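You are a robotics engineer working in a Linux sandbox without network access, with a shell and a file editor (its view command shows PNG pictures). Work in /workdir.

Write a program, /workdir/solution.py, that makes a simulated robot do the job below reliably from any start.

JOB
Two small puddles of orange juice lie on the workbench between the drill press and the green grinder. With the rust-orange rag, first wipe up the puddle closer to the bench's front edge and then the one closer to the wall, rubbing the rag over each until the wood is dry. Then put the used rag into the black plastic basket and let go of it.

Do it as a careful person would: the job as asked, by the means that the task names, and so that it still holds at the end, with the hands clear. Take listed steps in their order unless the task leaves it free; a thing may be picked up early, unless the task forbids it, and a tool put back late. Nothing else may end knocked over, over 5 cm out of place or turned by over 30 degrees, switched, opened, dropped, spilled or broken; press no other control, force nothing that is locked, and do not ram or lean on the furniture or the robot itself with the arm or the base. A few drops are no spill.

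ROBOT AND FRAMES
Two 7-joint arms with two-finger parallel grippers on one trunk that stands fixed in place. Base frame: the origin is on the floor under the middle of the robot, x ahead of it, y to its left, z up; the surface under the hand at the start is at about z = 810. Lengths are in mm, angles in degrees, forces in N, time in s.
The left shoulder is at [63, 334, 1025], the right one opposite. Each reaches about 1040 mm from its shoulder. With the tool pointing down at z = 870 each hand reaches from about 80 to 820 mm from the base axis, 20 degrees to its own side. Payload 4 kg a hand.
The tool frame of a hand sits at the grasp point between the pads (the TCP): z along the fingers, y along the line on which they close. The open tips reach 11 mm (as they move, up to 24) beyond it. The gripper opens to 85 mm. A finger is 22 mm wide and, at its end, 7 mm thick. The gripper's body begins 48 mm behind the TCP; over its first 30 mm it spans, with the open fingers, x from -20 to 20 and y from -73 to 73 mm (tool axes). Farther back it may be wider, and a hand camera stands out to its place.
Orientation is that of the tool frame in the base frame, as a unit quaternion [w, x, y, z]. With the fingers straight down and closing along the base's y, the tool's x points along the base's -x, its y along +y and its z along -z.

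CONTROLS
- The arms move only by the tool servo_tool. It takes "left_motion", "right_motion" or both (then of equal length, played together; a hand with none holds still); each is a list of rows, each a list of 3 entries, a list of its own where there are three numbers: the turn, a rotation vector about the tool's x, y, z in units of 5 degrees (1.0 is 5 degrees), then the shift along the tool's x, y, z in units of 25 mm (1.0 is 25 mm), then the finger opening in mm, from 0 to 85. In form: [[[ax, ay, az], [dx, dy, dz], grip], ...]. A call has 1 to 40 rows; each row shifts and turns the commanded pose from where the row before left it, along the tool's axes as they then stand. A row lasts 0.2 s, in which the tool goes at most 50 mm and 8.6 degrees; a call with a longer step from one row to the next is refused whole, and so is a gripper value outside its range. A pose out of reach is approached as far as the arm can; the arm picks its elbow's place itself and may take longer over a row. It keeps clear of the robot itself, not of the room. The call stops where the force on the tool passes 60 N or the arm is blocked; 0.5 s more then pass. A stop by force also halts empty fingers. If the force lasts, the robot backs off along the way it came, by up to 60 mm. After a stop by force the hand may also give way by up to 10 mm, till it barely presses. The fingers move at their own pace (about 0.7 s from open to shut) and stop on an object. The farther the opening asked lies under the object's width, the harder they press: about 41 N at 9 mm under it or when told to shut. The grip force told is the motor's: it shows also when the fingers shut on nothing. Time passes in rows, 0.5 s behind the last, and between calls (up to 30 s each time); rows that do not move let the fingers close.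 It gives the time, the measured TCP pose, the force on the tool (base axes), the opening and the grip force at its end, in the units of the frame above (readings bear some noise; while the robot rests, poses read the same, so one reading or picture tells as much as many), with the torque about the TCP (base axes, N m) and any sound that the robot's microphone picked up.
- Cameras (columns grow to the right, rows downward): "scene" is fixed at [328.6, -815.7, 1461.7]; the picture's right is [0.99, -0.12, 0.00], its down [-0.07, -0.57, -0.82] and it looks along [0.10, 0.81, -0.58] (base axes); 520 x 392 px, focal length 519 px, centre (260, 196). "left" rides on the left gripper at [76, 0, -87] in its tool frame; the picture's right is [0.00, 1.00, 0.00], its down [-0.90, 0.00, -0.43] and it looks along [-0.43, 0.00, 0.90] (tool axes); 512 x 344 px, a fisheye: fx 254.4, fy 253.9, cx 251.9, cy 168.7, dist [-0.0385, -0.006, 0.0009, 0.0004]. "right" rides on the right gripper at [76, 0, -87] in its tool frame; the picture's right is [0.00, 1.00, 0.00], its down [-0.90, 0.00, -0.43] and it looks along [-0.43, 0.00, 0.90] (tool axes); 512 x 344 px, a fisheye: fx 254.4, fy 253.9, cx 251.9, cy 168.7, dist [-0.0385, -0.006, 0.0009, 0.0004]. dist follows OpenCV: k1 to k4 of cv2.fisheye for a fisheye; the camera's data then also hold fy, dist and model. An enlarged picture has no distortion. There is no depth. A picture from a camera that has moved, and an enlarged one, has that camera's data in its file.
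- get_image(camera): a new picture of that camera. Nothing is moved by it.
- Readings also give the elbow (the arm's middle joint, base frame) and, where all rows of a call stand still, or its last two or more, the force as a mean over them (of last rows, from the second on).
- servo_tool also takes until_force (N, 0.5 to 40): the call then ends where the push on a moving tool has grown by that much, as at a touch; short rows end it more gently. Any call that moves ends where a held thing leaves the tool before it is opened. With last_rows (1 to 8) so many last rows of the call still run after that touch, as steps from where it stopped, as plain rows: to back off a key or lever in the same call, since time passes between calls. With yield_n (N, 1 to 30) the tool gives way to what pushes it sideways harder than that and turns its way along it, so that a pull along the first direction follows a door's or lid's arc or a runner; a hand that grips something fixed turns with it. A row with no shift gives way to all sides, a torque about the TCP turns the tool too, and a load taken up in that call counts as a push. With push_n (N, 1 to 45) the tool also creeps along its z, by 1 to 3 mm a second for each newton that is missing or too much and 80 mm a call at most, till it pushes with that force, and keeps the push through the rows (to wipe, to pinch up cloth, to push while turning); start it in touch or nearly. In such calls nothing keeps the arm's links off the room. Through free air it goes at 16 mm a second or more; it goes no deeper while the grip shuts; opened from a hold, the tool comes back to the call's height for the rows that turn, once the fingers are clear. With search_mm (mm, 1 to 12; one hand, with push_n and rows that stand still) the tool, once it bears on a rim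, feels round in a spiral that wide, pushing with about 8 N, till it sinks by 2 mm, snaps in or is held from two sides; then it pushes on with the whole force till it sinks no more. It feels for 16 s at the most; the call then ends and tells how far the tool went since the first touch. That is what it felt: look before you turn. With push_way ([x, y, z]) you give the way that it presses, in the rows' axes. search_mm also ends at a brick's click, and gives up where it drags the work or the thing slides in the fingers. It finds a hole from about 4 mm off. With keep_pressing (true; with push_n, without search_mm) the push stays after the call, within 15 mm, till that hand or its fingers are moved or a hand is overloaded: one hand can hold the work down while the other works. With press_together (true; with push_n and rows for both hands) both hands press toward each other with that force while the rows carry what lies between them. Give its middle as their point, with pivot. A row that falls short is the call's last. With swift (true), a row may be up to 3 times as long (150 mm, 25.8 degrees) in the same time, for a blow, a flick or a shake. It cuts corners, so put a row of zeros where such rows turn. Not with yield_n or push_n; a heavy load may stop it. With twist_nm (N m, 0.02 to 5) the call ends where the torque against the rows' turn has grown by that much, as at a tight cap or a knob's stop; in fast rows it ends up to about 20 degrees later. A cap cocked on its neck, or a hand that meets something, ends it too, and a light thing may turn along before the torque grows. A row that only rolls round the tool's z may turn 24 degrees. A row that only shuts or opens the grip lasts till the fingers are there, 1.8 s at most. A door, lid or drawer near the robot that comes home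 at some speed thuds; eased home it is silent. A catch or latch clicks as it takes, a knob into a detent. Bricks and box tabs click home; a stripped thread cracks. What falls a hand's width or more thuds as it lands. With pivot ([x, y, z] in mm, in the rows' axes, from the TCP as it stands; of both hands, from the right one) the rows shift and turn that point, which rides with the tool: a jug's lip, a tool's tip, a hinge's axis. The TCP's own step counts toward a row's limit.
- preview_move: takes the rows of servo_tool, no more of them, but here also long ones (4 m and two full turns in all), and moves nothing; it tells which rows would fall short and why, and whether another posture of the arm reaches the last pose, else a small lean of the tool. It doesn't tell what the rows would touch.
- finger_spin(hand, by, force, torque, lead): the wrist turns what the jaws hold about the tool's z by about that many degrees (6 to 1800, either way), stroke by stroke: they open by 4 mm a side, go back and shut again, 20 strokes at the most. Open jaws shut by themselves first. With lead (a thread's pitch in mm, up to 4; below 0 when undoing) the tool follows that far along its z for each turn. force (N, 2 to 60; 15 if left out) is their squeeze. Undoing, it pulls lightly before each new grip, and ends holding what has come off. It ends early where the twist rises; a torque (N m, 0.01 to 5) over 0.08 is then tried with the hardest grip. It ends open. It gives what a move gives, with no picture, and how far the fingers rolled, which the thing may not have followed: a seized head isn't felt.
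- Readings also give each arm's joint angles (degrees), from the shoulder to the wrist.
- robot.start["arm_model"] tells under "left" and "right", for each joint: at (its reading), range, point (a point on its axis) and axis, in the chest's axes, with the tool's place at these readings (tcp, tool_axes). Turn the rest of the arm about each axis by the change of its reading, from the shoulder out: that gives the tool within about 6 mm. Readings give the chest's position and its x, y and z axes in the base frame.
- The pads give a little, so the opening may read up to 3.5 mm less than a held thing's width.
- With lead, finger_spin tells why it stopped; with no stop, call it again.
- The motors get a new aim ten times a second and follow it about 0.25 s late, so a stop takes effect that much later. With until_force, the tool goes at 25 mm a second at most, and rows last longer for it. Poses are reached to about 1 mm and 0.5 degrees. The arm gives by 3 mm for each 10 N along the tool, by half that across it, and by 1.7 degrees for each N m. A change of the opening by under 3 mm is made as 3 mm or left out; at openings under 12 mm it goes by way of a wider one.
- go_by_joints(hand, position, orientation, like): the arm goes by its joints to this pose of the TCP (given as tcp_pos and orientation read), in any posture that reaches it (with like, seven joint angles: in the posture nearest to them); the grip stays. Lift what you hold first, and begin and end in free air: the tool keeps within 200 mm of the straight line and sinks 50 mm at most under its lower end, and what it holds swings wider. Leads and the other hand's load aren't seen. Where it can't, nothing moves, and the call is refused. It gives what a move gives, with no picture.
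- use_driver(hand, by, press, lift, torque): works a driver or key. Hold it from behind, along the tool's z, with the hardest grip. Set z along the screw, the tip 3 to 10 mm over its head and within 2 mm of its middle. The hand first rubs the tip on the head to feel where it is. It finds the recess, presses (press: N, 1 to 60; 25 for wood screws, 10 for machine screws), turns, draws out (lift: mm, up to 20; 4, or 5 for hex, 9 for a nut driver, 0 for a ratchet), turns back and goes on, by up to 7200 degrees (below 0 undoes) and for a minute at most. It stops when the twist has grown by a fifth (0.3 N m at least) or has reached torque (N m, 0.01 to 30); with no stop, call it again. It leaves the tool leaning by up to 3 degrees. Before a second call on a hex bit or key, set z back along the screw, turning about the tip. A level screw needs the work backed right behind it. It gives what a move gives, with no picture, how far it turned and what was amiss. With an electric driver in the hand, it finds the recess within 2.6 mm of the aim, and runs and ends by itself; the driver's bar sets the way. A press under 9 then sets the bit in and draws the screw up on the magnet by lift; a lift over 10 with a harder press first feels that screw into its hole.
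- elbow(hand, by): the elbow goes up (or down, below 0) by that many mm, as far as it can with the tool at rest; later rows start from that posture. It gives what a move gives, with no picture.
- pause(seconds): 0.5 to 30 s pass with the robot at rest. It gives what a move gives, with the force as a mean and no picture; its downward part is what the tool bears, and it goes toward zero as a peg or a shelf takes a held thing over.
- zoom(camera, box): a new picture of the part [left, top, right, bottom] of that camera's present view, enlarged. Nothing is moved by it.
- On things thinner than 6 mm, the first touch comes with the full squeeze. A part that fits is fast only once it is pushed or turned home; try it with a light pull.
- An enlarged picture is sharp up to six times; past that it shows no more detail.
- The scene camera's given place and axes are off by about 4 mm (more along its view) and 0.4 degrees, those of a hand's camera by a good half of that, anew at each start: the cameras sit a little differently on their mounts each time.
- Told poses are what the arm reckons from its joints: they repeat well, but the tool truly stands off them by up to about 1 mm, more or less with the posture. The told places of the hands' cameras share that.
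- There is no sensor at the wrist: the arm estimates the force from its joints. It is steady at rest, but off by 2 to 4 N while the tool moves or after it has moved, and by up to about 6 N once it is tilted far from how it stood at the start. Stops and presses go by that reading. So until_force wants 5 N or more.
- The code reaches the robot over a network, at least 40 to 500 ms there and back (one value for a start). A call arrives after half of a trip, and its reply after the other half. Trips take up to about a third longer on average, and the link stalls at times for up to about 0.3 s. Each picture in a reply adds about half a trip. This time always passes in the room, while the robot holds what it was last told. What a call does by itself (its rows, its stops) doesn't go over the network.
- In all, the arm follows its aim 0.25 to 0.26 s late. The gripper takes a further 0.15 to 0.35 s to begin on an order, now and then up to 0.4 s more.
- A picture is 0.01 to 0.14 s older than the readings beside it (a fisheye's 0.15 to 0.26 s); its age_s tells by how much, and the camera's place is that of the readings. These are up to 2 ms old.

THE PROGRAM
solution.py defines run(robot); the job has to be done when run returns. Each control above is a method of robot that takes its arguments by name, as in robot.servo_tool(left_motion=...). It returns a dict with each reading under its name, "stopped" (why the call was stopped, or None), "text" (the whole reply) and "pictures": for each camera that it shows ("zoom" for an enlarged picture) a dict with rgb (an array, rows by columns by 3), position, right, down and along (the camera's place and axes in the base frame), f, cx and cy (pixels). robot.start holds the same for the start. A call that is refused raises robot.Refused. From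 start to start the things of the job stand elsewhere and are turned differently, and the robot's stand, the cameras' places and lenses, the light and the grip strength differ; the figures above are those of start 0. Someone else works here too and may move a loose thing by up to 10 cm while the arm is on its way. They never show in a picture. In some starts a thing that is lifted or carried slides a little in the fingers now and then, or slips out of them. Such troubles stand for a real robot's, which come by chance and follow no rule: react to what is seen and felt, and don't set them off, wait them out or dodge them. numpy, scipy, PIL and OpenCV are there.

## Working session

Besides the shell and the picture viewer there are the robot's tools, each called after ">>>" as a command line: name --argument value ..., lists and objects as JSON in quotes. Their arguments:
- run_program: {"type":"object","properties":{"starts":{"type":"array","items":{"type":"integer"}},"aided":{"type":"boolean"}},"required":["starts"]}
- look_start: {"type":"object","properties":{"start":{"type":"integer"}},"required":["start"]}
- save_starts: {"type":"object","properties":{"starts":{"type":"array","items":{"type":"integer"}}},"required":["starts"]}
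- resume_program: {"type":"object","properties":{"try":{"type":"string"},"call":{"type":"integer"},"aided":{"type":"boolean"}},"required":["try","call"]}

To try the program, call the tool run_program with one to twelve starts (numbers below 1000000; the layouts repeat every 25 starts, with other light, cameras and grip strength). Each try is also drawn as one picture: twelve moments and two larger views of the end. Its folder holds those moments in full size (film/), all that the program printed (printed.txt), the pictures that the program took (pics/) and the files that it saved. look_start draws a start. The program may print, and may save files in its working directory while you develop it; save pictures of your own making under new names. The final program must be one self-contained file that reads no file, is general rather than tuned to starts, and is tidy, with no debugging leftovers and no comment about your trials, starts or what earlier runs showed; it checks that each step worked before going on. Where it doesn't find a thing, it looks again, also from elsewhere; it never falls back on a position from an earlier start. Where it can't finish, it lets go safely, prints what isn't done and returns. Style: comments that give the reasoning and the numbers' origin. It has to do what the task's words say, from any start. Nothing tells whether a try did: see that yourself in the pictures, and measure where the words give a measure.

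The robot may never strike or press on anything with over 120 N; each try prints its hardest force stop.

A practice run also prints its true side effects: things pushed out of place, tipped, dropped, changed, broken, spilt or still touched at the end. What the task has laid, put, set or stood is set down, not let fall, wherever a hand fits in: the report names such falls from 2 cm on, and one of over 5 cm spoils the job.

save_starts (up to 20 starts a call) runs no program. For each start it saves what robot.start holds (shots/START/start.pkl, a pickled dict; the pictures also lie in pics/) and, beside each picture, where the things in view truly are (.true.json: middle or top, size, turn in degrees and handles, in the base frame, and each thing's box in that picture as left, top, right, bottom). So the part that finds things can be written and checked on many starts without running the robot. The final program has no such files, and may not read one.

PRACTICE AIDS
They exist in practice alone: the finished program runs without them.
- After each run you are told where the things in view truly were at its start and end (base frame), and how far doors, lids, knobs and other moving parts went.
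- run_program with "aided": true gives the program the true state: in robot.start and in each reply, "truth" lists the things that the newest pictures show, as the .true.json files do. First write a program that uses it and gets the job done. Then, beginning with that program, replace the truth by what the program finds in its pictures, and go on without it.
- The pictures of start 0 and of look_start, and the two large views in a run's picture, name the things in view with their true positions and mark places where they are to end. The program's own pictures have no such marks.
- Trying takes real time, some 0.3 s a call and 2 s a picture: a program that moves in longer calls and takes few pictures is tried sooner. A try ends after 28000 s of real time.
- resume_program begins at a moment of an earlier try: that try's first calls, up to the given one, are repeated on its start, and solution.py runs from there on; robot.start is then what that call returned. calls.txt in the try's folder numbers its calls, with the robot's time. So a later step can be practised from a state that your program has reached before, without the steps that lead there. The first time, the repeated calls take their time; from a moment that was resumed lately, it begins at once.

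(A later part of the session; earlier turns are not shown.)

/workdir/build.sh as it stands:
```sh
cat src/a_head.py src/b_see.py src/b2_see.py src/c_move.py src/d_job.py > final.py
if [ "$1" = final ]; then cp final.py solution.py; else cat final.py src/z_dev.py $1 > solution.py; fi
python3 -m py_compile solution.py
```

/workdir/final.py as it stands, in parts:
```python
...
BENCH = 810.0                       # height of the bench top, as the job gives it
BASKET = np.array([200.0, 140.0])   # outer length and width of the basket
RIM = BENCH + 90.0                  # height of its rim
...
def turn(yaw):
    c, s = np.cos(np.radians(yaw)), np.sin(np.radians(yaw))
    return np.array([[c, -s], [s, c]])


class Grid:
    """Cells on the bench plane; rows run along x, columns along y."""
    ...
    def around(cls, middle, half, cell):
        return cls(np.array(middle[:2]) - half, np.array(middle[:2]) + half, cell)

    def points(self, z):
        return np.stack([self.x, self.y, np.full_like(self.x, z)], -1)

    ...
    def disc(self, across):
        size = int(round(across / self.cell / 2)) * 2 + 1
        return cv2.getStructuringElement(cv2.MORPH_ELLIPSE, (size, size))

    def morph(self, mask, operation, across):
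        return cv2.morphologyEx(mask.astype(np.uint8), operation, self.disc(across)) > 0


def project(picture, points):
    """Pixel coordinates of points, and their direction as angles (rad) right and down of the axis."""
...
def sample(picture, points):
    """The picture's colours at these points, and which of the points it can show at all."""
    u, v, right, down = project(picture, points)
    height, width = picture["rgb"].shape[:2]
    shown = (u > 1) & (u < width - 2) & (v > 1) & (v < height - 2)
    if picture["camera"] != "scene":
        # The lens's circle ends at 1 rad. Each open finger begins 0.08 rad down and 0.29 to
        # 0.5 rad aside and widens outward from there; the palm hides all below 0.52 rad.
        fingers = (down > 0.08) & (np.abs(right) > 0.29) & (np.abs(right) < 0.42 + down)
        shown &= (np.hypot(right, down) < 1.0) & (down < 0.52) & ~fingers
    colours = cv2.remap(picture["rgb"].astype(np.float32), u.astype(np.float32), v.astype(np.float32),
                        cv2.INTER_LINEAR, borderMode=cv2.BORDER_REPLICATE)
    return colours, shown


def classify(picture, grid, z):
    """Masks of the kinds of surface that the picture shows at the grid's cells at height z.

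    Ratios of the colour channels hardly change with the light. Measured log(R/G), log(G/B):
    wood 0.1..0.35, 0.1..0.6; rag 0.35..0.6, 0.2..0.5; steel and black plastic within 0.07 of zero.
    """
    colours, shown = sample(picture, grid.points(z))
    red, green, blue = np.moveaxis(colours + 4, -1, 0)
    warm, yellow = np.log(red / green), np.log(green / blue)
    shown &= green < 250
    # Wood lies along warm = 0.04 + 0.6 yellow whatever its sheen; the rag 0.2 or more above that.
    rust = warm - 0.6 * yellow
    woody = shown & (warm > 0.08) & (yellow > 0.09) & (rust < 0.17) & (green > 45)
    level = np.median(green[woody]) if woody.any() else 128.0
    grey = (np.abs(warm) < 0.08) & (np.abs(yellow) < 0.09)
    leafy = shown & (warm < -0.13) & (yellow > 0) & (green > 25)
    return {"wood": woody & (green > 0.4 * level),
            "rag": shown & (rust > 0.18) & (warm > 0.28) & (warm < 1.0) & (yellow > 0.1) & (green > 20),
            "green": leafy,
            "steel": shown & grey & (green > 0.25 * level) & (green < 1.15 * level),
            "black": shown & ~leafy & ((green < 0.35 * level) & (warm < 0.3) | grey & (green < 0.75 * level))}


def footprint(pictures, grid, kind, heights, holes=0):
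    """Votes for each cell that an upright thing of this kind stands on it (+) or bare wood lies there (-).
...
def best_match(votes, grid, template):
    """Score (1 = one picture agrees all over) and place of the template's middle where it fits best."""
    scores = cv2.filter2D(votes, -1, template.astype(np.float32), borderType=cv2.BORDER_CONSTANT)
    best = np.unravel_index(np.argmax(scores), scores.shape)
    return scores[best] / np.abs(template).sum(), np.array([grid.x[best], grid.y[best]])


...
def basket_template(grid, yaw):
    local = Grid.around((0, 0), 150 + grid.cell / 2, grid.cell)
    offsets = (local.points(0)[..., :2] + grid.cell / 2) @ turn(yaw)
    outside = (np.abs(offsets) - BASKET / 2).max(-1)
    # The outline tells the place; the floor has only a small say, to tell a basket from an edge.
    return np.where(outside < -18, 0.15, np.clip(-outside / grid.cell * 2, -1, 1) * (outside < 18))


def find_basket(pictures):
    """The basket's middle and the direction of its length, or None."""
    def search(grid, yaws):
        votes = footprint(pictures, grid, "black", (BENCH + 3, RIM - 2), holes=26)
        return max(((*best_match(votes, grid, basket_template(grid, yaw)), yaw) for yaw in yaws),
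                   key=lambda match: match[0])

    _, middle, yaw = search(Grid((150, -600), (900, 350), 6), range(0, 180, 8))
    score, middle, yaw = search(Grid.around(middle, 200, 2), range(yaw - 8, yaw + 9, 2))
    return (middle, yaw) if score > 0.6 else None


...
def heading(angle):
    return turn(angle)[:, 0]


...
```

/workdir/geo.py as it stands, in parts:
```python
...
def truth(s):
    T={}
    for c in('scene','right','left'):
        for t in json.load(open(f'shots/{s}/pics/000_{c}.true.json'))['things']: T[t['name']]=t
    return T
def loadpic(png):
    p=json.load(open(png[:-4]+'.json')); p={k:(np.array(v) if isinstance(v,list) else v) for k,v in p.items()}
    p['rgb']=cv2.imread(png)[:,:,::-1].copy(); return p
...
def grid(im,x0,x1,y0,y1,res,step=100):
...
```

```bash
cd /workdir && ls runs/ && ls runs/011_start49 runs/011_start49/pics | head -80 && cat runs/011_start49/printed.txt && cat runs/011_start49/moves.txt | cut -c1-200 && cat geo.py mont.py
```

```text
003_start22
004_start22
005_start22
006_start10
007_start22
008_start0
008_start12
008_start14
008_start17
008_start18
008_start2
008_start22
008_start24
008_start6
008_start7
009_start12
009_start18
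010_start20
010_start3
011_start31
011_start39
011_start40
011_start42
011_start47
011_start49
runs/011_start49:
calls.txt
film
film.png
moves.txt
pics
printed.txt
solution.py

runs/011_start49/pics:
000_left.json
000_left.png
000_right.json
000_right.png
000_scene.json
000_scene.png
004_right.json
004_right.png
005_left.json
005_left.png
006_scene.json
006_scene.png
007_zoom.json
007_zoom.png
008_zoom.json
008_zoom.png
009_zoom.json
009_zoom.png
010_zoom.json
010_zoom.png
012_right.json
012_right.png
013_left.json
013_left.png
014_scene.json
014_scene.png
017_right.json
017_right.png
018_left.json
018_left.png
019_scene.json
019_scene.png
021_right.json
021_right.png
022_left.json
022_left.png
023_scene.json
023_scene.png
030_left.json
030_left.png
031_scene.json
031_scene.png
032_left.json
032_left.png
033_scene.json
033_scene.png
035_left.json
035_left.png
036_scene.json
036_scene.png
037_left.json
037_left.png
038_scene.json
038_scene.png
040_left.json
040_left.png
041_scene.json
041_scene.png
042_left.json
042_left.png
043_scene.json
043_scene.png
045_left.json
045_left.png
046_scene.json
046_scene.png
047_left.json
047_left.png
048_scene.json
048_scene.png
10s survey: d[500, 128] g[517, -302] b[380, -140] 102 p[[373, 67], [553, -51]]
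30s take_rag: [716, -61, 976, 15, 14, 4] w3.2 f32.9
Again: the basket is out of sight
Again: the basket is out of sight
Again: the basket is out of sight
Again: the basket is out of sight
Again: the basket is out of sight
Again: the basket is out of sight
Again: the basket is out of sight
Again: the basket is out of sight
Stopped: the basket is out of sight
Not done: wipe up the front puddle; wipe up the puddle near the wall; put the rag into the basket
7.9 left 30 [] [244, 254, 1169, 500, 24, -24] w 85.2 0.1 F [0, 0, 0] j [-42, -34, -2, 114, -34, 95, -104] el [-117, 178, 1375]  
9.7 right 6 [] [308, -68, 1168, 180, 17, 0] w 85.2 0.1 F [1, 4, -1] j [-42, -13, -80, 86, -2, 83, 141] el [-23, -269, 1433]  
12.7 right 3 [] [308, -68, 1168, 180, 17, 0] w 65.2 0.0 F [0, 3, -1] j [-42, -13, -80, 86, -2, 83, 141] el [-22, -271, 1433]  
19.0 right 25 [] [719, -62, 991, 15, 15, 4] w 65.2 0.2 F [0, 1, -1] j [-139, -61, -103, 42, -66, 89, 16] el [333, -78, 1223]  
21.6 right 7 [] [758, -51, 858, 15, 14, 4] w 65.2 0.1 F [-1, 1, -2] j [-142, -72, -106, 41, -70, 79, 16] el [368, -69, 1146]  
24.2 right 8 ['until_force'] [758, -51, 832, 15, 14, 4] w 65.2 0.0 F [1, 4, 1] j [-141, -74, -107, 43, -71, 76, 18] el [367, -64, 1134] stopped in row 7 (right hand): the force on the tool changed by 
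27.4 right 3 ['push_n', 'push_way'] [760, -52, 838, 15, 14, 4] w 3.2 32.7 F [0, 1, 8] j [-141, -74, -107, 42, -71, 77, 17] el [368, -66, 1136]  
29.6 right 8 [] [716, -61, 976, 15, 14, 4] w 3.2 32.9 F [0, 2, -2] j [-138, -62, -102, 44, -66, 88, 17] el [331, -71, 1216]  
33.6 right 16 [] [328, 67, 1042, 15, 0, 0] w 3.2 32.8 F [1, 2, 0] j [-87, -49, -88, 75, -50, 101, 2] el [30, -9, 1296]  
36.0 right 4 [] [328, 68, 1039, 15, 0, 0] w 3.2 32.7 F [0, 1, 0] j [-86, -50, -86, 76, -52, 102, 2] el [26, -3, 1288]  
38.5 right 4 [] [328, 67, 1040, 15, 0, 0] w 3.2 32.4 F [0, 1, -1] j [-87, -50, -86, 76, -52, 102, 3] el [29, -4, 1289]  
41.1 right 4 [] [328, 68, 1040, 15, 0, 0] w 3.2 32.2 F [0, 2, -1] j [-86, -50, -86, 76, -52, 102, 2] el [29, -4, 1289]  
43.6 right 4 [] [328, 67, 1040, 15, 0, 0] w 3.2 32.8 F [1, 1, 0] j [-86, -50, -86, 76, -52, 102, 3] el [26, -4, 1289]  
46.1 right 4 [] [328, 67, 1040, 15, 0, 0] w 3.2 32.6 F [0, 0, -1] j [-87, -50, -86, 76, -52, 102, 3] el [29, -4, 1289]  
48.5 right 4 [] [328, 67, 1040, 15, 0, 0] w 3.2 33.0 F [0, 0, -1] j [-87, -50, -86, 75, -52, 102, 2] el [29, -4, 1289]  
51.0 right 4 [] [327, 67, 1040, 16, 0, 0] w 3.2 32.7 F [0, 2, -2] j [-86, -51, -84, 76, -53, 103, 4] el [25, 1, 1283]  
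61.7 right 41 ['until_force'] [329, 67, 839, 15, 1, 0] w 3.2 32.9 F [0, 1, 2] j [-85, -68, -92, 95, -68, 85, 14] el [14, 59, 1178] stopped in row 1 (right hand): the force on the tool changed by as mu
63.5 right 3 [] [329, 67, 838, 15, 1, 0] w 30.0 0.1 F [0, 2, 0] j [-85, -68, -93, 95, -68, 85, 14] el [14, 60, 1178]  
66.3 right 11 [] [330, 67, 1041, 15, 1, 0] w 30.0 0.1 F [0, 2, -2] j [-86, -52, -83, 76, -54, 104, 4] el [28, 5, 1278]  
import numpy as np, cv2, pickle, json
def load(s): return pickle.load(open(f'shots/{s}/start.pkl','rb'))
def truth(s):
    T={}
    for c in('scene','right','left'):
        for t in json.load(open(f'shots/{s}/pics/000_{c}.true.json'))['things']: T[t['name']]=t
    return T
def loadpic(png):
    p=json.load(open(png[:-4]+'.json')); p={k:(np.array(v) if isinstance(v,list) else v) for k,v in p.items()}
    p['rgb']=cv2.imread(png)[:,:,::-1].copy(); return p
def project(p,P):
    d=np.asarray(P,float)-p['position']
    x,y,z=d@p['right'],d@p['down'],d@p['along']
    if p.get('model')=='fisheye':
        r=np.hypot(x,y)+1e-9; th=np.arctan2(r,z); k=p['dist']; t2=th*th
        s=th*(1+t2*(k[0]+t2*(k[1]+t2*(k[2]+t2*k[3]))))/r
        return np.stack([p['cx']+p['f']*s*x,p['cy']+p.get('fy',p['f'])*s*y],-1)
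    z=np.where(z>1,z,np.nan)
    return np.stack([p['cx']+p['f']*x/z,p['cy']+p.get('fy',p['f'])*y/z],-1)
def ortho(p,x0,x1,y0,y1,z=810,res=1.0):
    # rows: x decreasing (far at top), cols: y decreasing
    X,Y=np.meshgrid(np.arange(x1,x0,-res),np.arange(y1,y0,-res),indexing='ij')
    uv=np.nan_to_num(project(p,np.stack([X,Y,np.full_like(X,z)],-1)),nan=-10).astype(np.float32)
    return cv2.remap(p['rgb'],uv[...,0],uv[...,1],cv2.INTER_CUBIC)
def grid(im,x0,x1,y0,y1,res,step=100):
    im=im.copy()
    for x in range(int(np.ceil(x0/step)*step),int(x1),step):
        r=int((x1-x)/res); cv2.line(im,(0,r),(8,r),(0,255,255),1); cv2.putText(im,str(x),(9,r+4),0,.35,(0,255,255),1)
        for y in range(int(np.ceil(y0/step)*step),int(y1),step):
            cv2.drawMarker(im,(int((y1-y)/res),r),(0,255,255),0,5)
    for y in range(int(np.ceil(y0/step)*step),int(y1),step):
        c=int((y1-y)/res); cv2.putText(im,str(y),(c-10,10),0,.35,(0,255,255),1)
    return im
def ray(p,uv):
    x=(uv[0]-p['cx'])/p['f']; y=(uv[1]-p['cy'])/p.get('fy',p['f'])
    if p.get('model')=='fisheye':
        rd=np.hypot(x,y); th=rd; k=p['dist']
        for _ in range(20):
            t2=th*th; th=rd/(1+t2*(k[0]+t2*(k[1]+t2*(k[2]+t2*k[3]))))
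        v=np.array([x/rd*np.sin(th),y/rd*np.sin(th),np.cos(th)])
    else: v=np.array([x,y,1.])
    d=v[0]*p['right']+v[1]*p['down']+v[2]*p['along']; return d/np.linalg.norm(d)
def tri(obs):
    A=np.zeros((3,3));b=np.zeros(3)
    for p,uv in obs:
        d=ray(p,uv);M=np.eye(3)-np.outer(d,d);A+=M;b+=M@p['position']
    return np.linalg.solve(A,b)
def drawbox(im,p,lo,hi,s,col=(0,255,255),R=np.eye(3),t=0):
    c=np.array([[x,y,z] for x in(lo[0],hi[0]) for y in(lo[1],hi[1]) for z in(lo[2],hi[2])],float)@R.T+t
    for i in range(8):
        for b in(1,2,4):
            if not i&b:
                P=c[i]+np.linspace(0,1,12)[:,None]*(c[i|b]-c[i]); uv=project(p,P)
                if np.isfinite(uv).all(): cv2.polylines(im,[((uv+.5)*s).astype(np.int32)],False,col,1,cv2.LINE_AA)
import sys,cv2,numpy as np
out,cols,w=sys.argv[1],int(sys.argv[2]),int(sys.argv[3])
ims=[]
for f in sys.argv[4:]:
    im=cv2.imread(f); h=int(w*0.77); s=min(w/im.shape[1],h/im.shape[0])
    im=cv2.resize(im,None,fx=s,fy=s,interpolation=cv2.INTER_AREA if s<1 else cv2.INTER_CUBIC)[:h,:w]
    im=cv2.copyMakeBorder(im,0,h-im.shape[0],0,w-im.shape[1],0)
    cv2.putText(im,f.split('/')[-1][:-4],(3,14),0,.5,(0,255,255),1); ims.append(im)
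while len(ims)%cols: ims.append(ims[0]*0)
cv2.imwrite(out,np.vstack([np.hstack(ims[i:i+cols]) for i in range(0,len(ims),cols)]))
```

```bash
cd /workdir && ls runs/011_start40/pics | tr '\n' ' ' | cut -c1-900; python3 mont.py view/a.png 3 520 runs/011_start49/pics/{005_left,030_left,031_scene}.png runs/011_start40/pics/{005_left,030_left,031_scene}.png
```

```text
000_left.json 000_left.png 000_right.json 000_right.png 000_scene.json 000_scene.png 004_right.json 004_right.png 005_left.json 005_left.png 006_scene.json 006_scene.png 007_zoom.json 007_zoom.png 008_zoom.json 008_zoom.png 009_zoom.json 009_zoom.png 010_zoom.json 010_zoom.png 012_right.json 012_right.png 013_left.json 013_left.png 014_scene.json 014_scene.png 017_right.json 017_right.png 018_left.json 018_left.png 019_scene.json 019_scene.png 021_right.json 021_right.png 022_left.json 022_left.png 023_scene.json 023_scene.png 030_left.json 030_left.png 031_scene.json 031_scene.png 032_left.json 032_left.png 033_scene.json 033_scene.png 035_left.json 035_left.png 036_scene.json 036_scene.png 037_left.json 037_left.png 038_scene.json 038_scene.png 040_left.json 040_left.png 041_scene.json 041_scene.png 042_left.json 042_left.png 043_scene.json 043_scene.png 045_left.json 045_left.png 046_
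```

View /workdir/view/a.png

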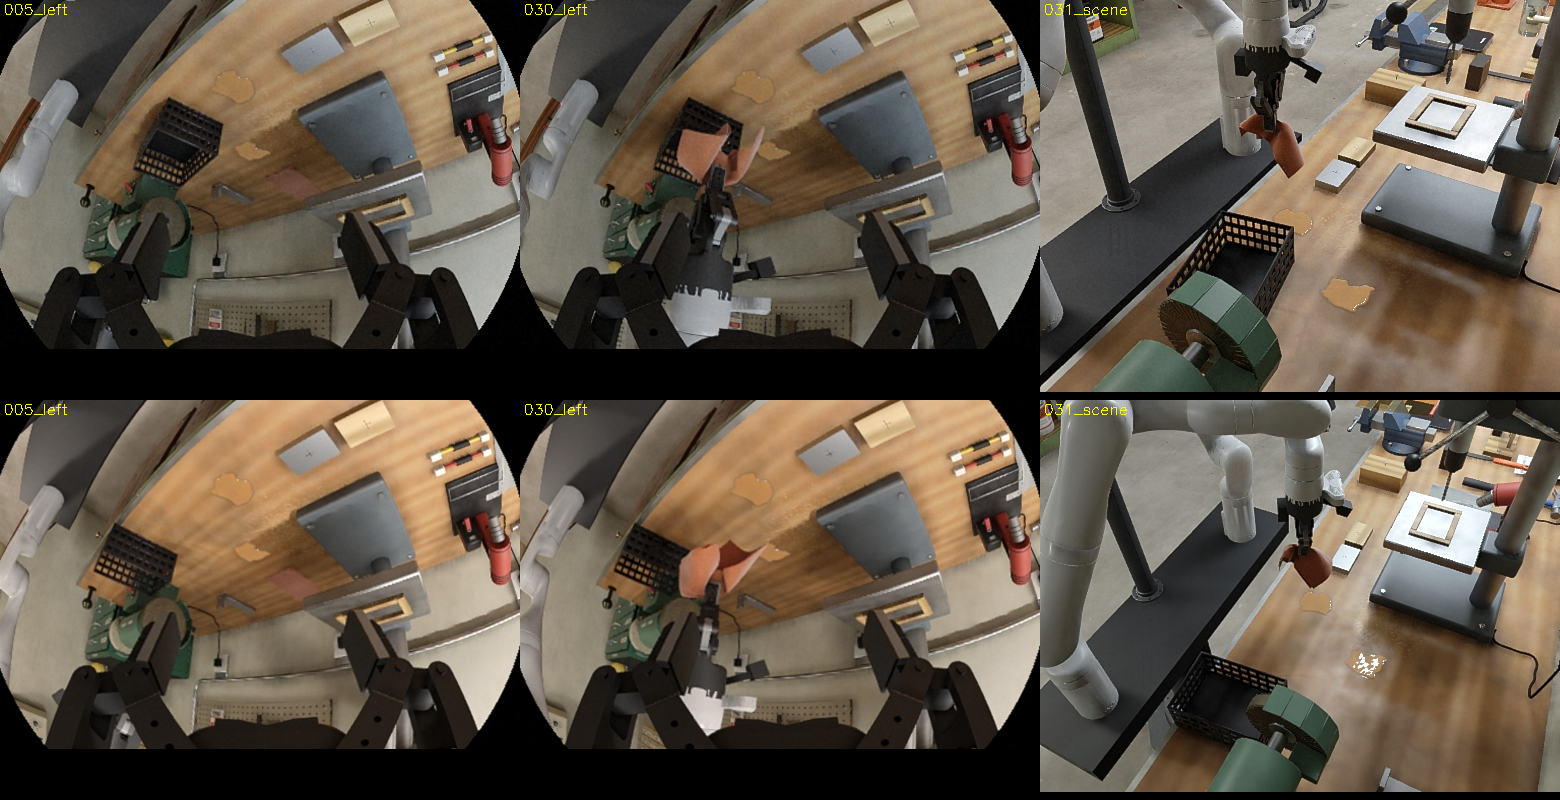

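```bash
cd /workdir && for r in 003_start22 004_start22 005_start22 006_start10 007_start22 009_start12 010_start20; do echo $r $(ls runs/$r/pics | grep right.png | tr '\n' ' '); done; cat runs/011_start31/calls.txt | cut -c1-90 | head -120
```

```text
003_start22 000_right.png 020_right.png
004_start22 000_right.png 013_right.png 022_right.png
005_start22
006_start10 000_right.png 006_right.png 015_right.png 017_right.png 020_right.png 022_right.png
007_start22
009_start12 000_right.png 004_right.png 012_right.png 017_right.png 021_right.png 085_right.png
010_start20 000_right.png 004_right.png 012_right.png 017_right.png 021_right.png
1 7.7 s servo_tool
2 10.1 s servo_tool
3 10.1 s get_image
4 10.2 s get_image
5 10.3 s get_image
6 10.6 s zoom
7 10.7 s zoom
8 10.8 s zoom
9 10.9 s zoom
10 13.3 s servo_tool
11 13.3 s get_image
12 13.4 s get_image
13 13.5 s get_image
14 19.4 s servo_tool
15 19.4 s get_image
16 19.6 s get_image
17 19.7 s get_image
18 21.7 s servo_tool
19 21.8 s get_image
20 21.9 s get_image
21 22.0 s get_image
22 24.2 s servo_tool
23 30.2 s servo_tool
24 32.4 s servo_tool
25 36.2 s servo_tool
26 36.3 s get_image
27 36.4 s get_image
28 38.1 s servo_tool
29 38.2 s get_image
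30 38.3 s get_image
31 38.5 s get_image
32 38.5 s get_image
33 40.8 s servo_tool
34 43.1 s servo_tool
35 49.7 s servo_tool
36 54.0 s servo_tool
37 54.0 s get_image
38 54.1 s get_image
39 56.4 s servo_tool
40 58.5 s servo_tool
41 65.3 s servo_tool
42 68.3 s servo_tool
43 68.4 s get_image
44 68.5 s zoom
45 71.8 s servo_tool
46 71.9 s get_image
47 72.0 s get_image
48 74.3 s servo_tool
49 76.6 s servo_tool
50 84.2 s servo_tool
51 89.2 s servo_tool
52 89.3 s get_image
53 89.4 s get_image
54 91.5 s servo_tool
55 93.8 s servo_tool
56 100.6 s servo_tool
57 104.0 s servo_tool
58 104.1 s get_image
59 104.2 s zoom
60 106.7 s servo_tool
61 106.8 s get_image
62 106.9 s get_image
63 109.2 s servo_tool
64 109.3 s get_image
65 109.4 s get_image
66 111.5 s servo_tool
67 112.9 s servo_tool
68 114.5 s servo_tool
69 116.5 s servo_tool
70 118.2 s servo_tool
71 118.3 s get_image
72 118.4 s get_image
73 118.5 s get_image
```

```bash
cd /workdir && python3 mont.py view/a.png 3 512 runs/003_start22/pics/020_right.png runs/004_start22/pics/{013,022}_right.png runs/006_start10/pics/{017,020,022}_right.png
```

```text
(no output)
```

View /workdir/view/a.png

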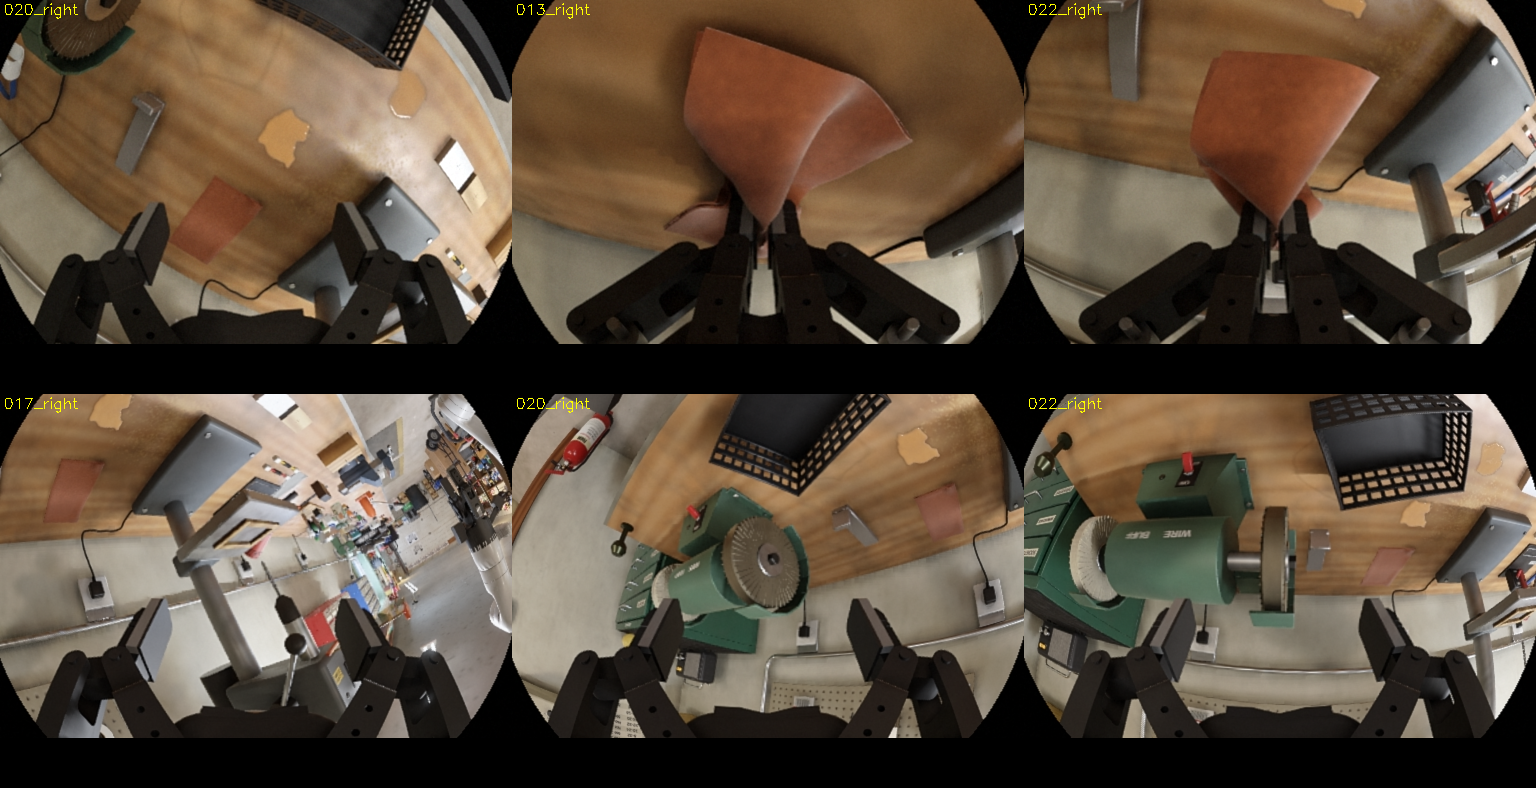

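```bash
cd /workdir && cat > t_b.py <<'E'
import sys,glob,re,os,numpy as np,geo
import final as F
def pic(f):
    p=geo.loadpic(f); p['camera']=re.search(r'_(left|right|scene)\.png',f).group(1); return p
def search(pictures):
    def s(grid,yaws):
        votes=F.footprint(pictures,grid,"black",(F.BENCH+3,F.RIM-2),holes=26)
        return max(((*F.best_match(votes,grid,F.basket_template(grid,yaw)),yaw) for yaw in yaws),key=lambda m:m[0])
    _,m,y=s(F.Grid((150,-600),(900,350),6),range(0,180,8))
    return s(F.Grid.around(m,200,2),range(y-8,y+9,2))
def tb(start):
    T=geo.truth(start%25)
    return [t for n,t in T.items() if 'basket' in n][0]
if __name__=='__main__':
  print(tb(0))
  for r in sorted(glob.glob('runs/00[89]_*')+glob.glob('runs/01*')):
    st=int(r.split('start')[1]); 
    fs=sorted(f for f in glob.glob(r+'/pics/*.png') if 'zoom' not in f and '/000_' not in f)[:3]
    if len(fs)<3: continue
    P={p['camera']:p for p in map(pic,fs)}
    if len(P)<3: print(r,fs); continue
    t=tb(st); c=np.array(t.get('middle',t.get('top')))[:2]; ty=t['turn']
    out=f"{r[5:]:12s} {c.round()} {ty:5.0f}"
    for cams in (('right','left','scene'),('left','scene'),('left',),('scene',)):
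        s,m,y=search([P[k] for k in cams])
        out+=f" | {s:4.2f} {np.linalg.norm(m-c):4.0f} {(y-ty+90)%180-90:3.0f}"
    print(out)
E
python3 t_b.py
```

```text
{'name': 'plastic basket', 'centre': [388.0, -218.0, 855.0], 'size': [200.0, 140.0, 90.0], 'yaw': -103.0, 'tilt': 0, 'foot_top_z': [810.0, 900.0], 'box': [25, 71, 136, 187]}Traceback (most recent call last):
  File "/workdir/t_b.py", line 22, in <module>
    t=tb(st); c=np.array(t.get('middle',t.get('top')))[:2]; ty=t['turn']
                ~~~~~~~~~~~~~~~~~~~~~~~~~~~~~~~~~~~~~~^^^^
IndexError: too many indices for array: array is 0-dimensional, but 1 were indexed
```

```bash
cd /workdir && sed -i "s/c=np.array(t.get('middle',t.get('top')))\[:2\]; ty=t\['turn'\]/c=np.array(t['centre'])[:2]; ty=t['yaw']/" t_b.py && python3 t_b.py
```

```text
{'name': 'plastic basket', 'centre': [388.0, -218.0, 855.0], 'size': [200.0, 140.0, 90.0], 'yaw': -103.0, 'tilt': 0, 'foot_top_z': [810.0, 900.0], 'box': [25, 71, 136, 187]}
008_start0   [ 388. -218.]  -103 | 1.92    4  -1 | 1.06    4  -1 | 0.62    3  -1 | 0.47   10   1
008_start12  [ 401. -112.]  -108 | 2.17    2  -2 | 1.39    4  -2 | 0.83    5   0 | 0.62    8  -2
008_start14  [415. -13.]  -102 | 2.02    3   0 | 1.27    6  -2 | 0.76    9   0 | 0.69    9   0
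008_start17  [ 402. -112.]   146 | 1.19   10  -2 | 0.69   10  -2 | 0.51   12   0 | 0.31  226 -56
008_start18  [ 338. -267.]    63 | 1.28    7  -1 | 0.70    6   1 | 0.38   13  -1 | 0.46    5  -1
008_start2   [419. -71.]     1 | 2.05    3  -1 | 1.22    4  -1 | 0.57    5  -1 | 0.66    6  -1
008_start22  [372. -14.]    99 | 1.96    4   1 | 1.23    8   1 | 0.72   11   1 | 0.67    3   1
008_start24  [ 382. -137.]   -79 | 1.89    2   1 | 1.18    4   1 | 0.59    1  -1 | 0.64    8  -1
008_start6   [ 448. -135.]  -179 | 1.53    6  -1 | 0.94    8  -1 | 0.41    6   1 | 0.64   11  -1
008_start7   [ 437. -183.]   141 | 1.99    4  -1 | 1.32    9   1 | 0.74    6  -1 | 0.66    9   1
009_start12  [ 401. -112.]  -108 | 2.15    2   0 | 1.37    2   0 | 0.83    1   0 | 0.61    8  -2
009_start18  [ 338. -267.]    63 | 1.49    4  -1 | 0.86    4  -3 | 0.42    4  -3 | 0.46    5  -1
010_start20  [ 400. -173.]   157 | 2.15    3  -1 | 1.46    5  -1 | 0.77    5  -1 | 0.70    5   1
010_start3   [ 427. -208.]   126 | 1.89    5   0 | 1.30    5   0 | 0.70    2   0 | 0.64    8   0
011_start31  [ 448. -135.]  -179 | 1.59    9  -1 | 0.89    9  -1 | 0.66   11  -1 | 0.45   11   1
011_start39  [415. -13.]  -102 | 2.01    1   0 | 1.24    3   0 | 0.76    1  -2 | 0.59    9   0
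011_start40  [ 387. -238.]     6 | 1.42    2   0 | 0.65   10  -2 | 0.37   20   8 | 0.33   49  -6
011_start42  [ 402. -112.]   146 | 1.74    6   0 | 1.03    7   0 | 0.64    7   0 | 0.31  233 -56
011_start47  [372. -14.]    99 | 1.90    0   1 | 1.07    2   3 | 0.48    2   1 | 0.40  336  19
011_start49  [ 382. -137.]   -79 | 1.76    4   1 | 0.86    2   1 | 0.72    5   1 | 0.45   46 -89
```

```bash
cd /workdir && cat > t_b2.py <<'E'
import sys,glob,numpy as np,cv2,geo
import final as F
from t_b import pic,tb
rows=[]
for r in sys.argv[1:]:
    st=int(r.split('start')[1]); fs=sorted(f for f in glob.glob('runs/'+r+'/pics/*.png') if 'zoom' not in f and '/000_' not in f)[:3]
    t=tb(st); c=np.array(t['centre'][:2]); ty=t['yaw']; row=[]
    for f in fs:
        p=pic(f); 
        cor=np.array([[*(c+F.turn(ty)@(np.array([a,b])*F.BASKET/2)),z] for z in(810,900) for a,b in((1,1),(1,-1),(-1,-1),(-1,1))])
        uv=geo.project(p,cor); m=uv.mean(0); h=np.ptp(uv,axis=0).max()*0.7; s=300/(2*h)
        M=np.array([[s,0,150-s*m[0]],[0,s,150-s*m[1]]]); im=cv2.warpAffine(p['rgb'],M,(300,300),flags=cv2.INTER_CUBIC)
        im=np.ascontiguousarray((255*(im/255.)**0.7).astype(np.uint8)[...,::-1])
        for q in uv*s+M[:,2]: cv2.circle(im,tuple(int(v) for v in q),2,(0,255,0),-1)
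        g=F.Grid.around(c,150,1); v=F.footprint([p],g,'black',(813,898),holes=26)
        vi=cv2.cvtColor((128-100*v).astype(np.uint8),cv2.COLOR_GRAY2BGR)
        cv2.polylines(vi,[((cor[:4,:2]-g.low)[:,::-1]).astype(np.int32)],True,(0,0,255),1)
        row+=[im,vi[::-1,::-1]]
    rows.append(np.hstack(row))
cv2.imwrite('view/a.png',np.vstack(rows))
E
python3 t_b2.py 011_start31 008_start17 011_start40
```

```text
(no output)
```

View /workdir/view/a.png

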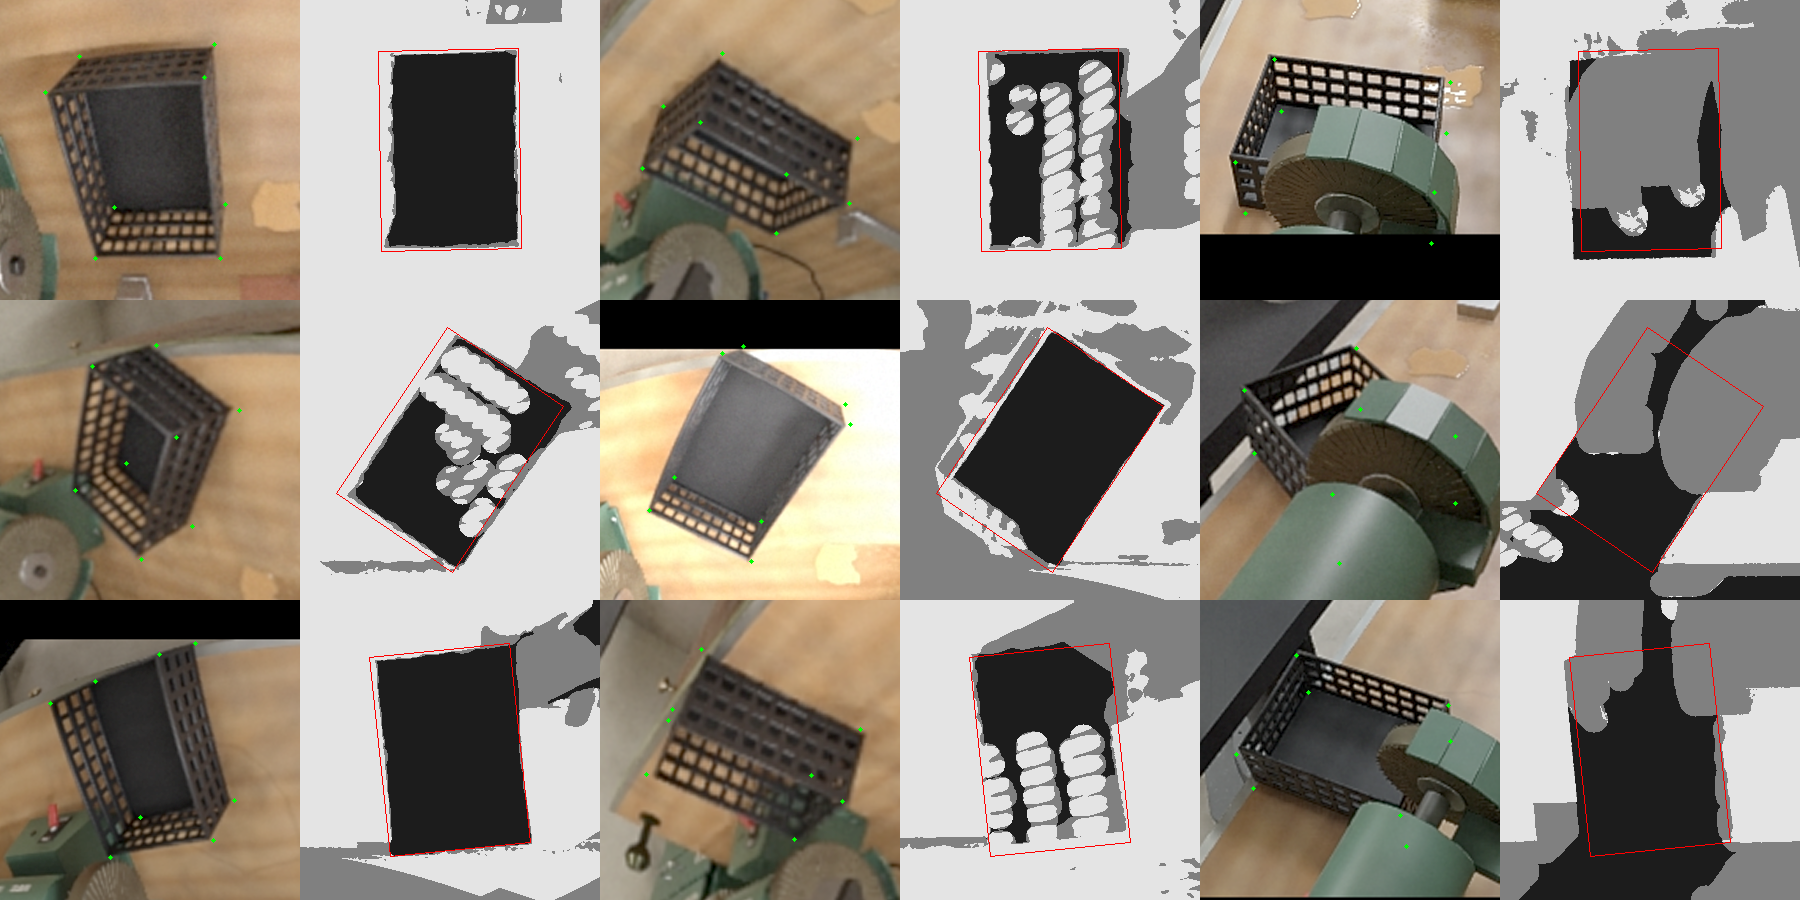

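```bash
cd /workdir && cat > t_b3.py <<'E'
import sys,glob,numpy as np,cv2
import final as F
from t_b import pic,tb,search
from multiprocessing import Pool
base=F.classify
def make(ratio,size):
    def cl(p,grid,z):
        k=base(p,grid,z)
        if ratio:
            col,shown=F.sample(p,grid.points(z)); g=col[...,1]+4
            k['black']=k['black']|(shown&(g<ratio*cv2.morphologyEx(g,cv2.MORPH_CLOSE,grid.disc(size)))&~k['green']&~k['rag'])
        return k
    return cl
def one(a):
    r,ratio,size=a; F.classify=make(ratio,size); st=int(r.split('start')[1])
    fs=sorted(f for f in glob.glob(r+'/pics/*.png') if 'zoom' not in f and '/000_' not in f)[:3]
    P={p['camera']:p for p in map(pic,fs)}; t=tb(st); c=np.array(t['centre'])[:2]; o=[]
    for cams in (('right','left','scene'),('left','scene')):
        s,m,y=search([P[k] for k in cams]); o+=[s,np.linalg.norm(m-c),abs((y-t['yaw']+90)%180-90)]
    return o
R=sorted(glob.glob('runs/00[89]_*')+glob.glob('runs/01[01]*'))
with Pool(4) as pool:
  for ratio,size in ((0,0),(0.75,24),(0.8,24),(0.85,24),(0.8,36)):
    o=np.array(pool.map(one,[(r,ratio,size) for r in R]))
    print(ratio,size,'min',o.min(0).round(2)[[0,3]],'mean',o.mean(0).round(2),'max',o.max(0).round(1))
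E
nproc; time python3 t_b3.py
```

```text
2
0 0 min [1.19 0.65] mean [1.81 4.13 0.8  1.09 5.71 1.2 ] max [ 2.2 10.2  2.   1.5 10.   3. ]
0.75 24 min [1.53 0.97] mean [2.05 4.05 0.7  1.27 6.07 1.  ] max [ 2.5 10.   2.   1.7 12.2  3. ]
0.8 24 min [1.56 0.98] mean [2.04 3.77 0.7  1.26 5.93 0.8 ] max [ 2.5 10.   2.   1.6 12.2  3. ]
0.85 24 min [1.54 0.96] mean [2.02 3.73 0.7  1.23 5.87 0.8 ] max [ 2.5 10.   2.   1.6 12.2  2. ]
0.8 36 min [1.54 0.95] mean [2.01 4.   0.7  1.22 6.14 0.9 ] max [ 2.4 10.   2.   1.6 12.2  3. ]
real	0m12.425s
user	0m22.553s
sys	0m1.705s
```

```bash
cd /workdir && python3 - <<'E'
import re
s=open('src/b_see.py').read()
s=s.replace('''        # The lens's circle ends at 1 rad. Each open finger begins 0.08 rad down and 0.29 to
        # 0.5 rad aside and widens outward from there; the palm hides all below 0.52 rad.
        fingers = (down > 0.08) & (np.abs(right) > 0.29) & (np.abs(right) < 0.42 + down)
''','''        # The lens's circle ends at 1 rad. The fingers, 145 mm from the lens, begin 0.08 rad down
        # and widen outward from there; the palm hides all below 0.52 rad.
        fingers = (down > 0.08) & (np.abs(right) > picture["opening"] / 2 / 145) & (np.abs(right) < 0.42 + down)
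''')
s=s.replace('''    leafy = shown & (warm < -0.13) & (yellow > 0) & (green > 25)
    return {"wood": woody & (green > 0.4 * level),
            "rag": shown & (rust > 0.18) & (warm > 0.28) & (warm < 1.0) & (yellow > 0.1) & (green > 20),
            "green": leafy,
            "steel": shown & grey & (green > 0.25 * level) & (green < 1.15 * level),
            "black": shown & ~leafy & ((green < 0.35 * level) & (warm < 0.3) | grey & (green < 0.75 * level))}
''','''    leafy = shown & (warm < -0.13) & (yellow > 0) & (green > 25)
    rag = shown & (rust > 0.18) & (warm > 0.28) & (warm < 1.0) & (yellow > 0.1) & (green > 20)
    black = shown & ~leafy & ((green < 0.35 * level) & (warm < 0.3) | grey & (green < 0.75 * level))
    # The basket's thin bars blur into the wood behind them, and show only as darker lines.
    lines = shown & ~leafy & ~rag & (green < 0.8 * cv2.morphologyEx(green, cv2.MORPH_CLOSE, grid.disc(24)))
    return {"wood": woody & (green > 0.4 * level), "rag": rag, "green": leafy, "black": black,
            "steel": shown & grey & (green > 0.25 * level) & (green < 1.15 * level), "basket": black | lines}
''')
s=s.replace('footprint(pictures, grid, "black", (BENCH + 3, RIM - 2), holes=26)','footprint(pictures, grid, "basket", (BENCH + 3, RIM - 2), holes=26)')
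s=s.replace('''    return (middle, yaw) if score > 0.6 else None
''','''    # Two cameras with a free view score 0.95 or more, three 1.5 or more.
    return (middle, yaw) if score > 0.8 else None


def within_basket(places, basket, margin=0):
    middle, yaw = basket
    return (np.abs((places - middle) @ turn(yaw)) < BASKET / 2 + margin).all(-1)


def bared_area(before, now, basket):
    """The area (mm^2) of the basket that has turned from black to wood between two pictures.

    Both come from one camera at rest, so its errors cancel, and the hand or the rag before the
    basket count for nothing. A move bares a strip along the outline, and shifts all the holes.
    """
    grid = Grid.around(basket[0], 125, 1)
    inside = within_basket(grid.points(0)[..., :2], basket)
    area = 0
    for z in (BENCH, RIM):
        old, new = classify(before, grid, z), classify(now, grid, z)
        area += grid.morph(inside & old["black"] & new["wood"] & ~new["basket"], cv2.MORPH_OPEN, 4).sum()
    return area * grid.cell ** 2
''')
open('src/b_see.py','w').write(s)
E
sh build.sh; cat > t_b4.py <<'E'
import sys,glob,numpy as np,cv2
import final as F
from t_b import pic,tb
for r in sorted(glob.glob('runs/009_*')+glob.glob('runs/011_*')+glob.glob('runs/010_*')):
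    st=int(r.split('start')[1]); t=tb(st); b=(np.array(t['centre'][:2]),t['yaw']); out=r[5:]
    for cam in('left','scene'):
        P=[dict(pic(f),opening=85) for f in sorted(glob.glob(r+f'/pics/*_{cam}.png')) if '/000_' not in f]
        a=[F.bared_area(P[0],p,b) for p in P[1:]]
        # a move of the basket, mimicked by moving the camera the other way
        sens=[]
        for d in (10,20,40):
            sens.append(min(F.bared_area(P[0],dict(P[1],position=P[1]['position']+[*(d*F.heading(w)),0]),b) for w in range(0,360,45)))
        out+=f"  {cam} false max {max(a):5d} of {len(a):2d}  min for 10/20/40mm {sens}"
    print(out)
E
python3 t_b4.py
```

```text
009_start12  left false max    44 of 14  min for 10/20/40mm [np.int64(611), np.int64(1390), np.int64(3339)]  scene false max    32 of 10  min for 10/20/40mm [np.int64(17), np.int64(112), np.int64(915)]
009_start18  left false max    17 of 14  min for 10/20/40mm [np.int64(0), np.int64(22), np.int64(347)]  scene false max   213 of 10  min for 10/20/40mm [np.int64(0), np.int64(26), np.int64(0)]
010_start20  left false max   125 of 11  min for 10/20/40mm [np.int64(555), np.int64(1204), np.int64(3497)]  scene false max     0 of  3  min for 10/20/40mm [np.int64(0), np.int64(181), np.int64(939)]
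010_start3  left false max     0 of 11  min for 10/20/40mm [np.int64(405), np.int64(841), np.int64(1835)]  scene false max     0 of  3  min for 10/20/40mm [np.int64(0), np.int64(0), np.int64(113)]
011_start31  left false max    46 of 14  min for 10/20/40mm [np.int64(355), np.int64(1038), np.int64(1253)]  scene false max     0 of 12  min for 10/20/40mm [np.int64(17), np.int64(145), np.int64(450)]
011_start39  left false max    26 of 12  min for 10/20/40mm [np.int64(379), np.int64(712), np.int64(2431)]  scene false max   502 of 10  min for 10/20/40mm [np.int64(0), np.int64(0), np.int64(17)]
011_start40  left false max   185 of 19  min for 10/20/40mm [np.int64(0), np.int64(106), np.int64(703)]  scene false max     0 of 19  min for 10/20/40mm [np.int64(0), np.int64(0), np.int64(0)]
011_start42  left false max   140 of 12  min for 10/20/40mm [np.int64(468), np.int64(1616), np.int64(1984)]  scene false max     0 of 10  min for 10/20/40mm [np.int64(46), np.int64(119), np.int64(607)]
011_start47  left false max     0 of 12  min for 10/20/40mm [np.int64(90), np.int64(660), np.int64(1773)]  scene false max     0 of 10  min for 10/20/40mm [np.int64(0), np.int64(262), np.int64(947)]
011_start49  left false max    70 of 19  min for 10/20/40mm [np.int64(397), np.int64(1023), np.int64(1753)]  scene false max     0 of 19  min for 10/20/40mm [np.int64(0), np.int64(68), np.int64(455)]
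```

```bash
cd /workdir && cat > t_b5.py <<'E'
import sys,glob,numpy as np,cv2,re
import final as F
from t_b import tb
import t_b
from multiprocessing import Pool
pic=lambda f: dict(t_b.pic(f),opening=85)
def votes(P,g): return F.footprint(P,g,'basket',(813,898),holes=26)
def maps(P,mid,yaw):
    g=F.Grid.around(mid,260,2); v=votes(P,g)
    S={}
    for y in range(yaw-24,yaw+25,3):
        t=F.basket_template(g,y); S[y]=cv2.filter2D(v,-1,t.astype(np.float32),borderType=cv2.BORDER_CONSTANT)/np.abs(t).sum()
    return g,S
def gain(g,S,mid,yaw,tol):
    d=np.hypot(g.x-mid[0],g.y-mid[1])
    near=max(s[d<=tol].max() for y,s in S.items() if abs(y-yaw)<=3)
    return max(s[d<120].max() for s in S.values())-near
def one(r):
    fs=sorted(f for f in glob.glob(r+'/pics/*.png') if 'zoom' not in f and '/000_' not in f)
    mid,yaw=F.find_basket([pic(f) for f in fs[:3]])
    pairs=[(a,b) for a,b in zip(fs,fs[1:]) if 'left' in a and 'scene' in b][:14]
    false=[];true={15:[],25:[],50:[]}
    for a,b in pairs:
        g,S=maps([pic(a),pic(b)],mid,yaw); false.append(gain(g,S,mid,yaw,8))
        for d in true: true[d].append(min(gain(g,S,mid+d*F.heading(w),yaw,8) for w in range(0,360,45)))
    return r[5:]+' false '+' '.join(f'{100*x:.0f}' for x in false)+''.join(f'\n      {d}: '+' '.join(f'{100*x:.0f}' for x in v) for d,v in true.items() if d>15)
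with Pool(2) as p:
    for o in p.map(one,sorted(glob.glob('runs/009_*')+glob.glob('runs/011_*'))): print(o)
E
time python3 t_b5.py
```

```text
009_start12 false 0 0 0 0 0 0 0 0 0 0 0
      25: 58 59 59 56 56 58 58 57 46 50 57
      50: 99 99 100 96 96 97 99 97 85 71 93
009_start18 false 0 0 0 0 0 0 0 0 0 0 0
      25: 38 38 40 39 33 37 38 38 20 15 27
      50: 59 59 59 59 59 63 64 59 43 28 48
011_start31 false 0 0 0 0 1 2 1 0 0 0 0 0 0
      25: 30 30 29 29 8 7 7 12 28 29 30 27 22
      50: 48 47 46 46 25 24 25 26 48 48 47 48 42
011_start39 false 0 0 0 0 0 0 0 0 0 0 0
      25: 43 45 43 42 37 41 46 45 41 31 44
      50: 69 71 73 63 71 68 70 68 59 57 66
011_start40 false 0 0 0 0 1 0 0 0 0 0 0 0 0 0
      25: 15 15 13 14 7 7 8 6 7 8 7 7 7 7
      50: 31 31 30 30 19 20 21 19 20 21 20 20 20 20
011_start42 false 0 0 0 0 0 0 0 0 0 0 0
      25: 23 24 23 24 16 15 22 23 19 17 23
      50: 39 37 36 38 27 25 36 37 35 25 35
011_start47 false 0 0 0 0 0 0 0 0 0 0 0
      25: 49 49 49 48 49 49 48 50 39 31 44
      50: 72 72 71 68 68 71 71 71 55 41 57
011_start49 false 0 0 0 0 3 3 4 3 4 4 4 4 4 4
      25: 10 10 10 10 0 0 0 0 0 0 0 0 0 0
      50: 36 38 37 38 21 21 22 22 21 22 22 22 22 22
real	0m9.338s
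user	0m16.050s
sys	0m0.355s
```

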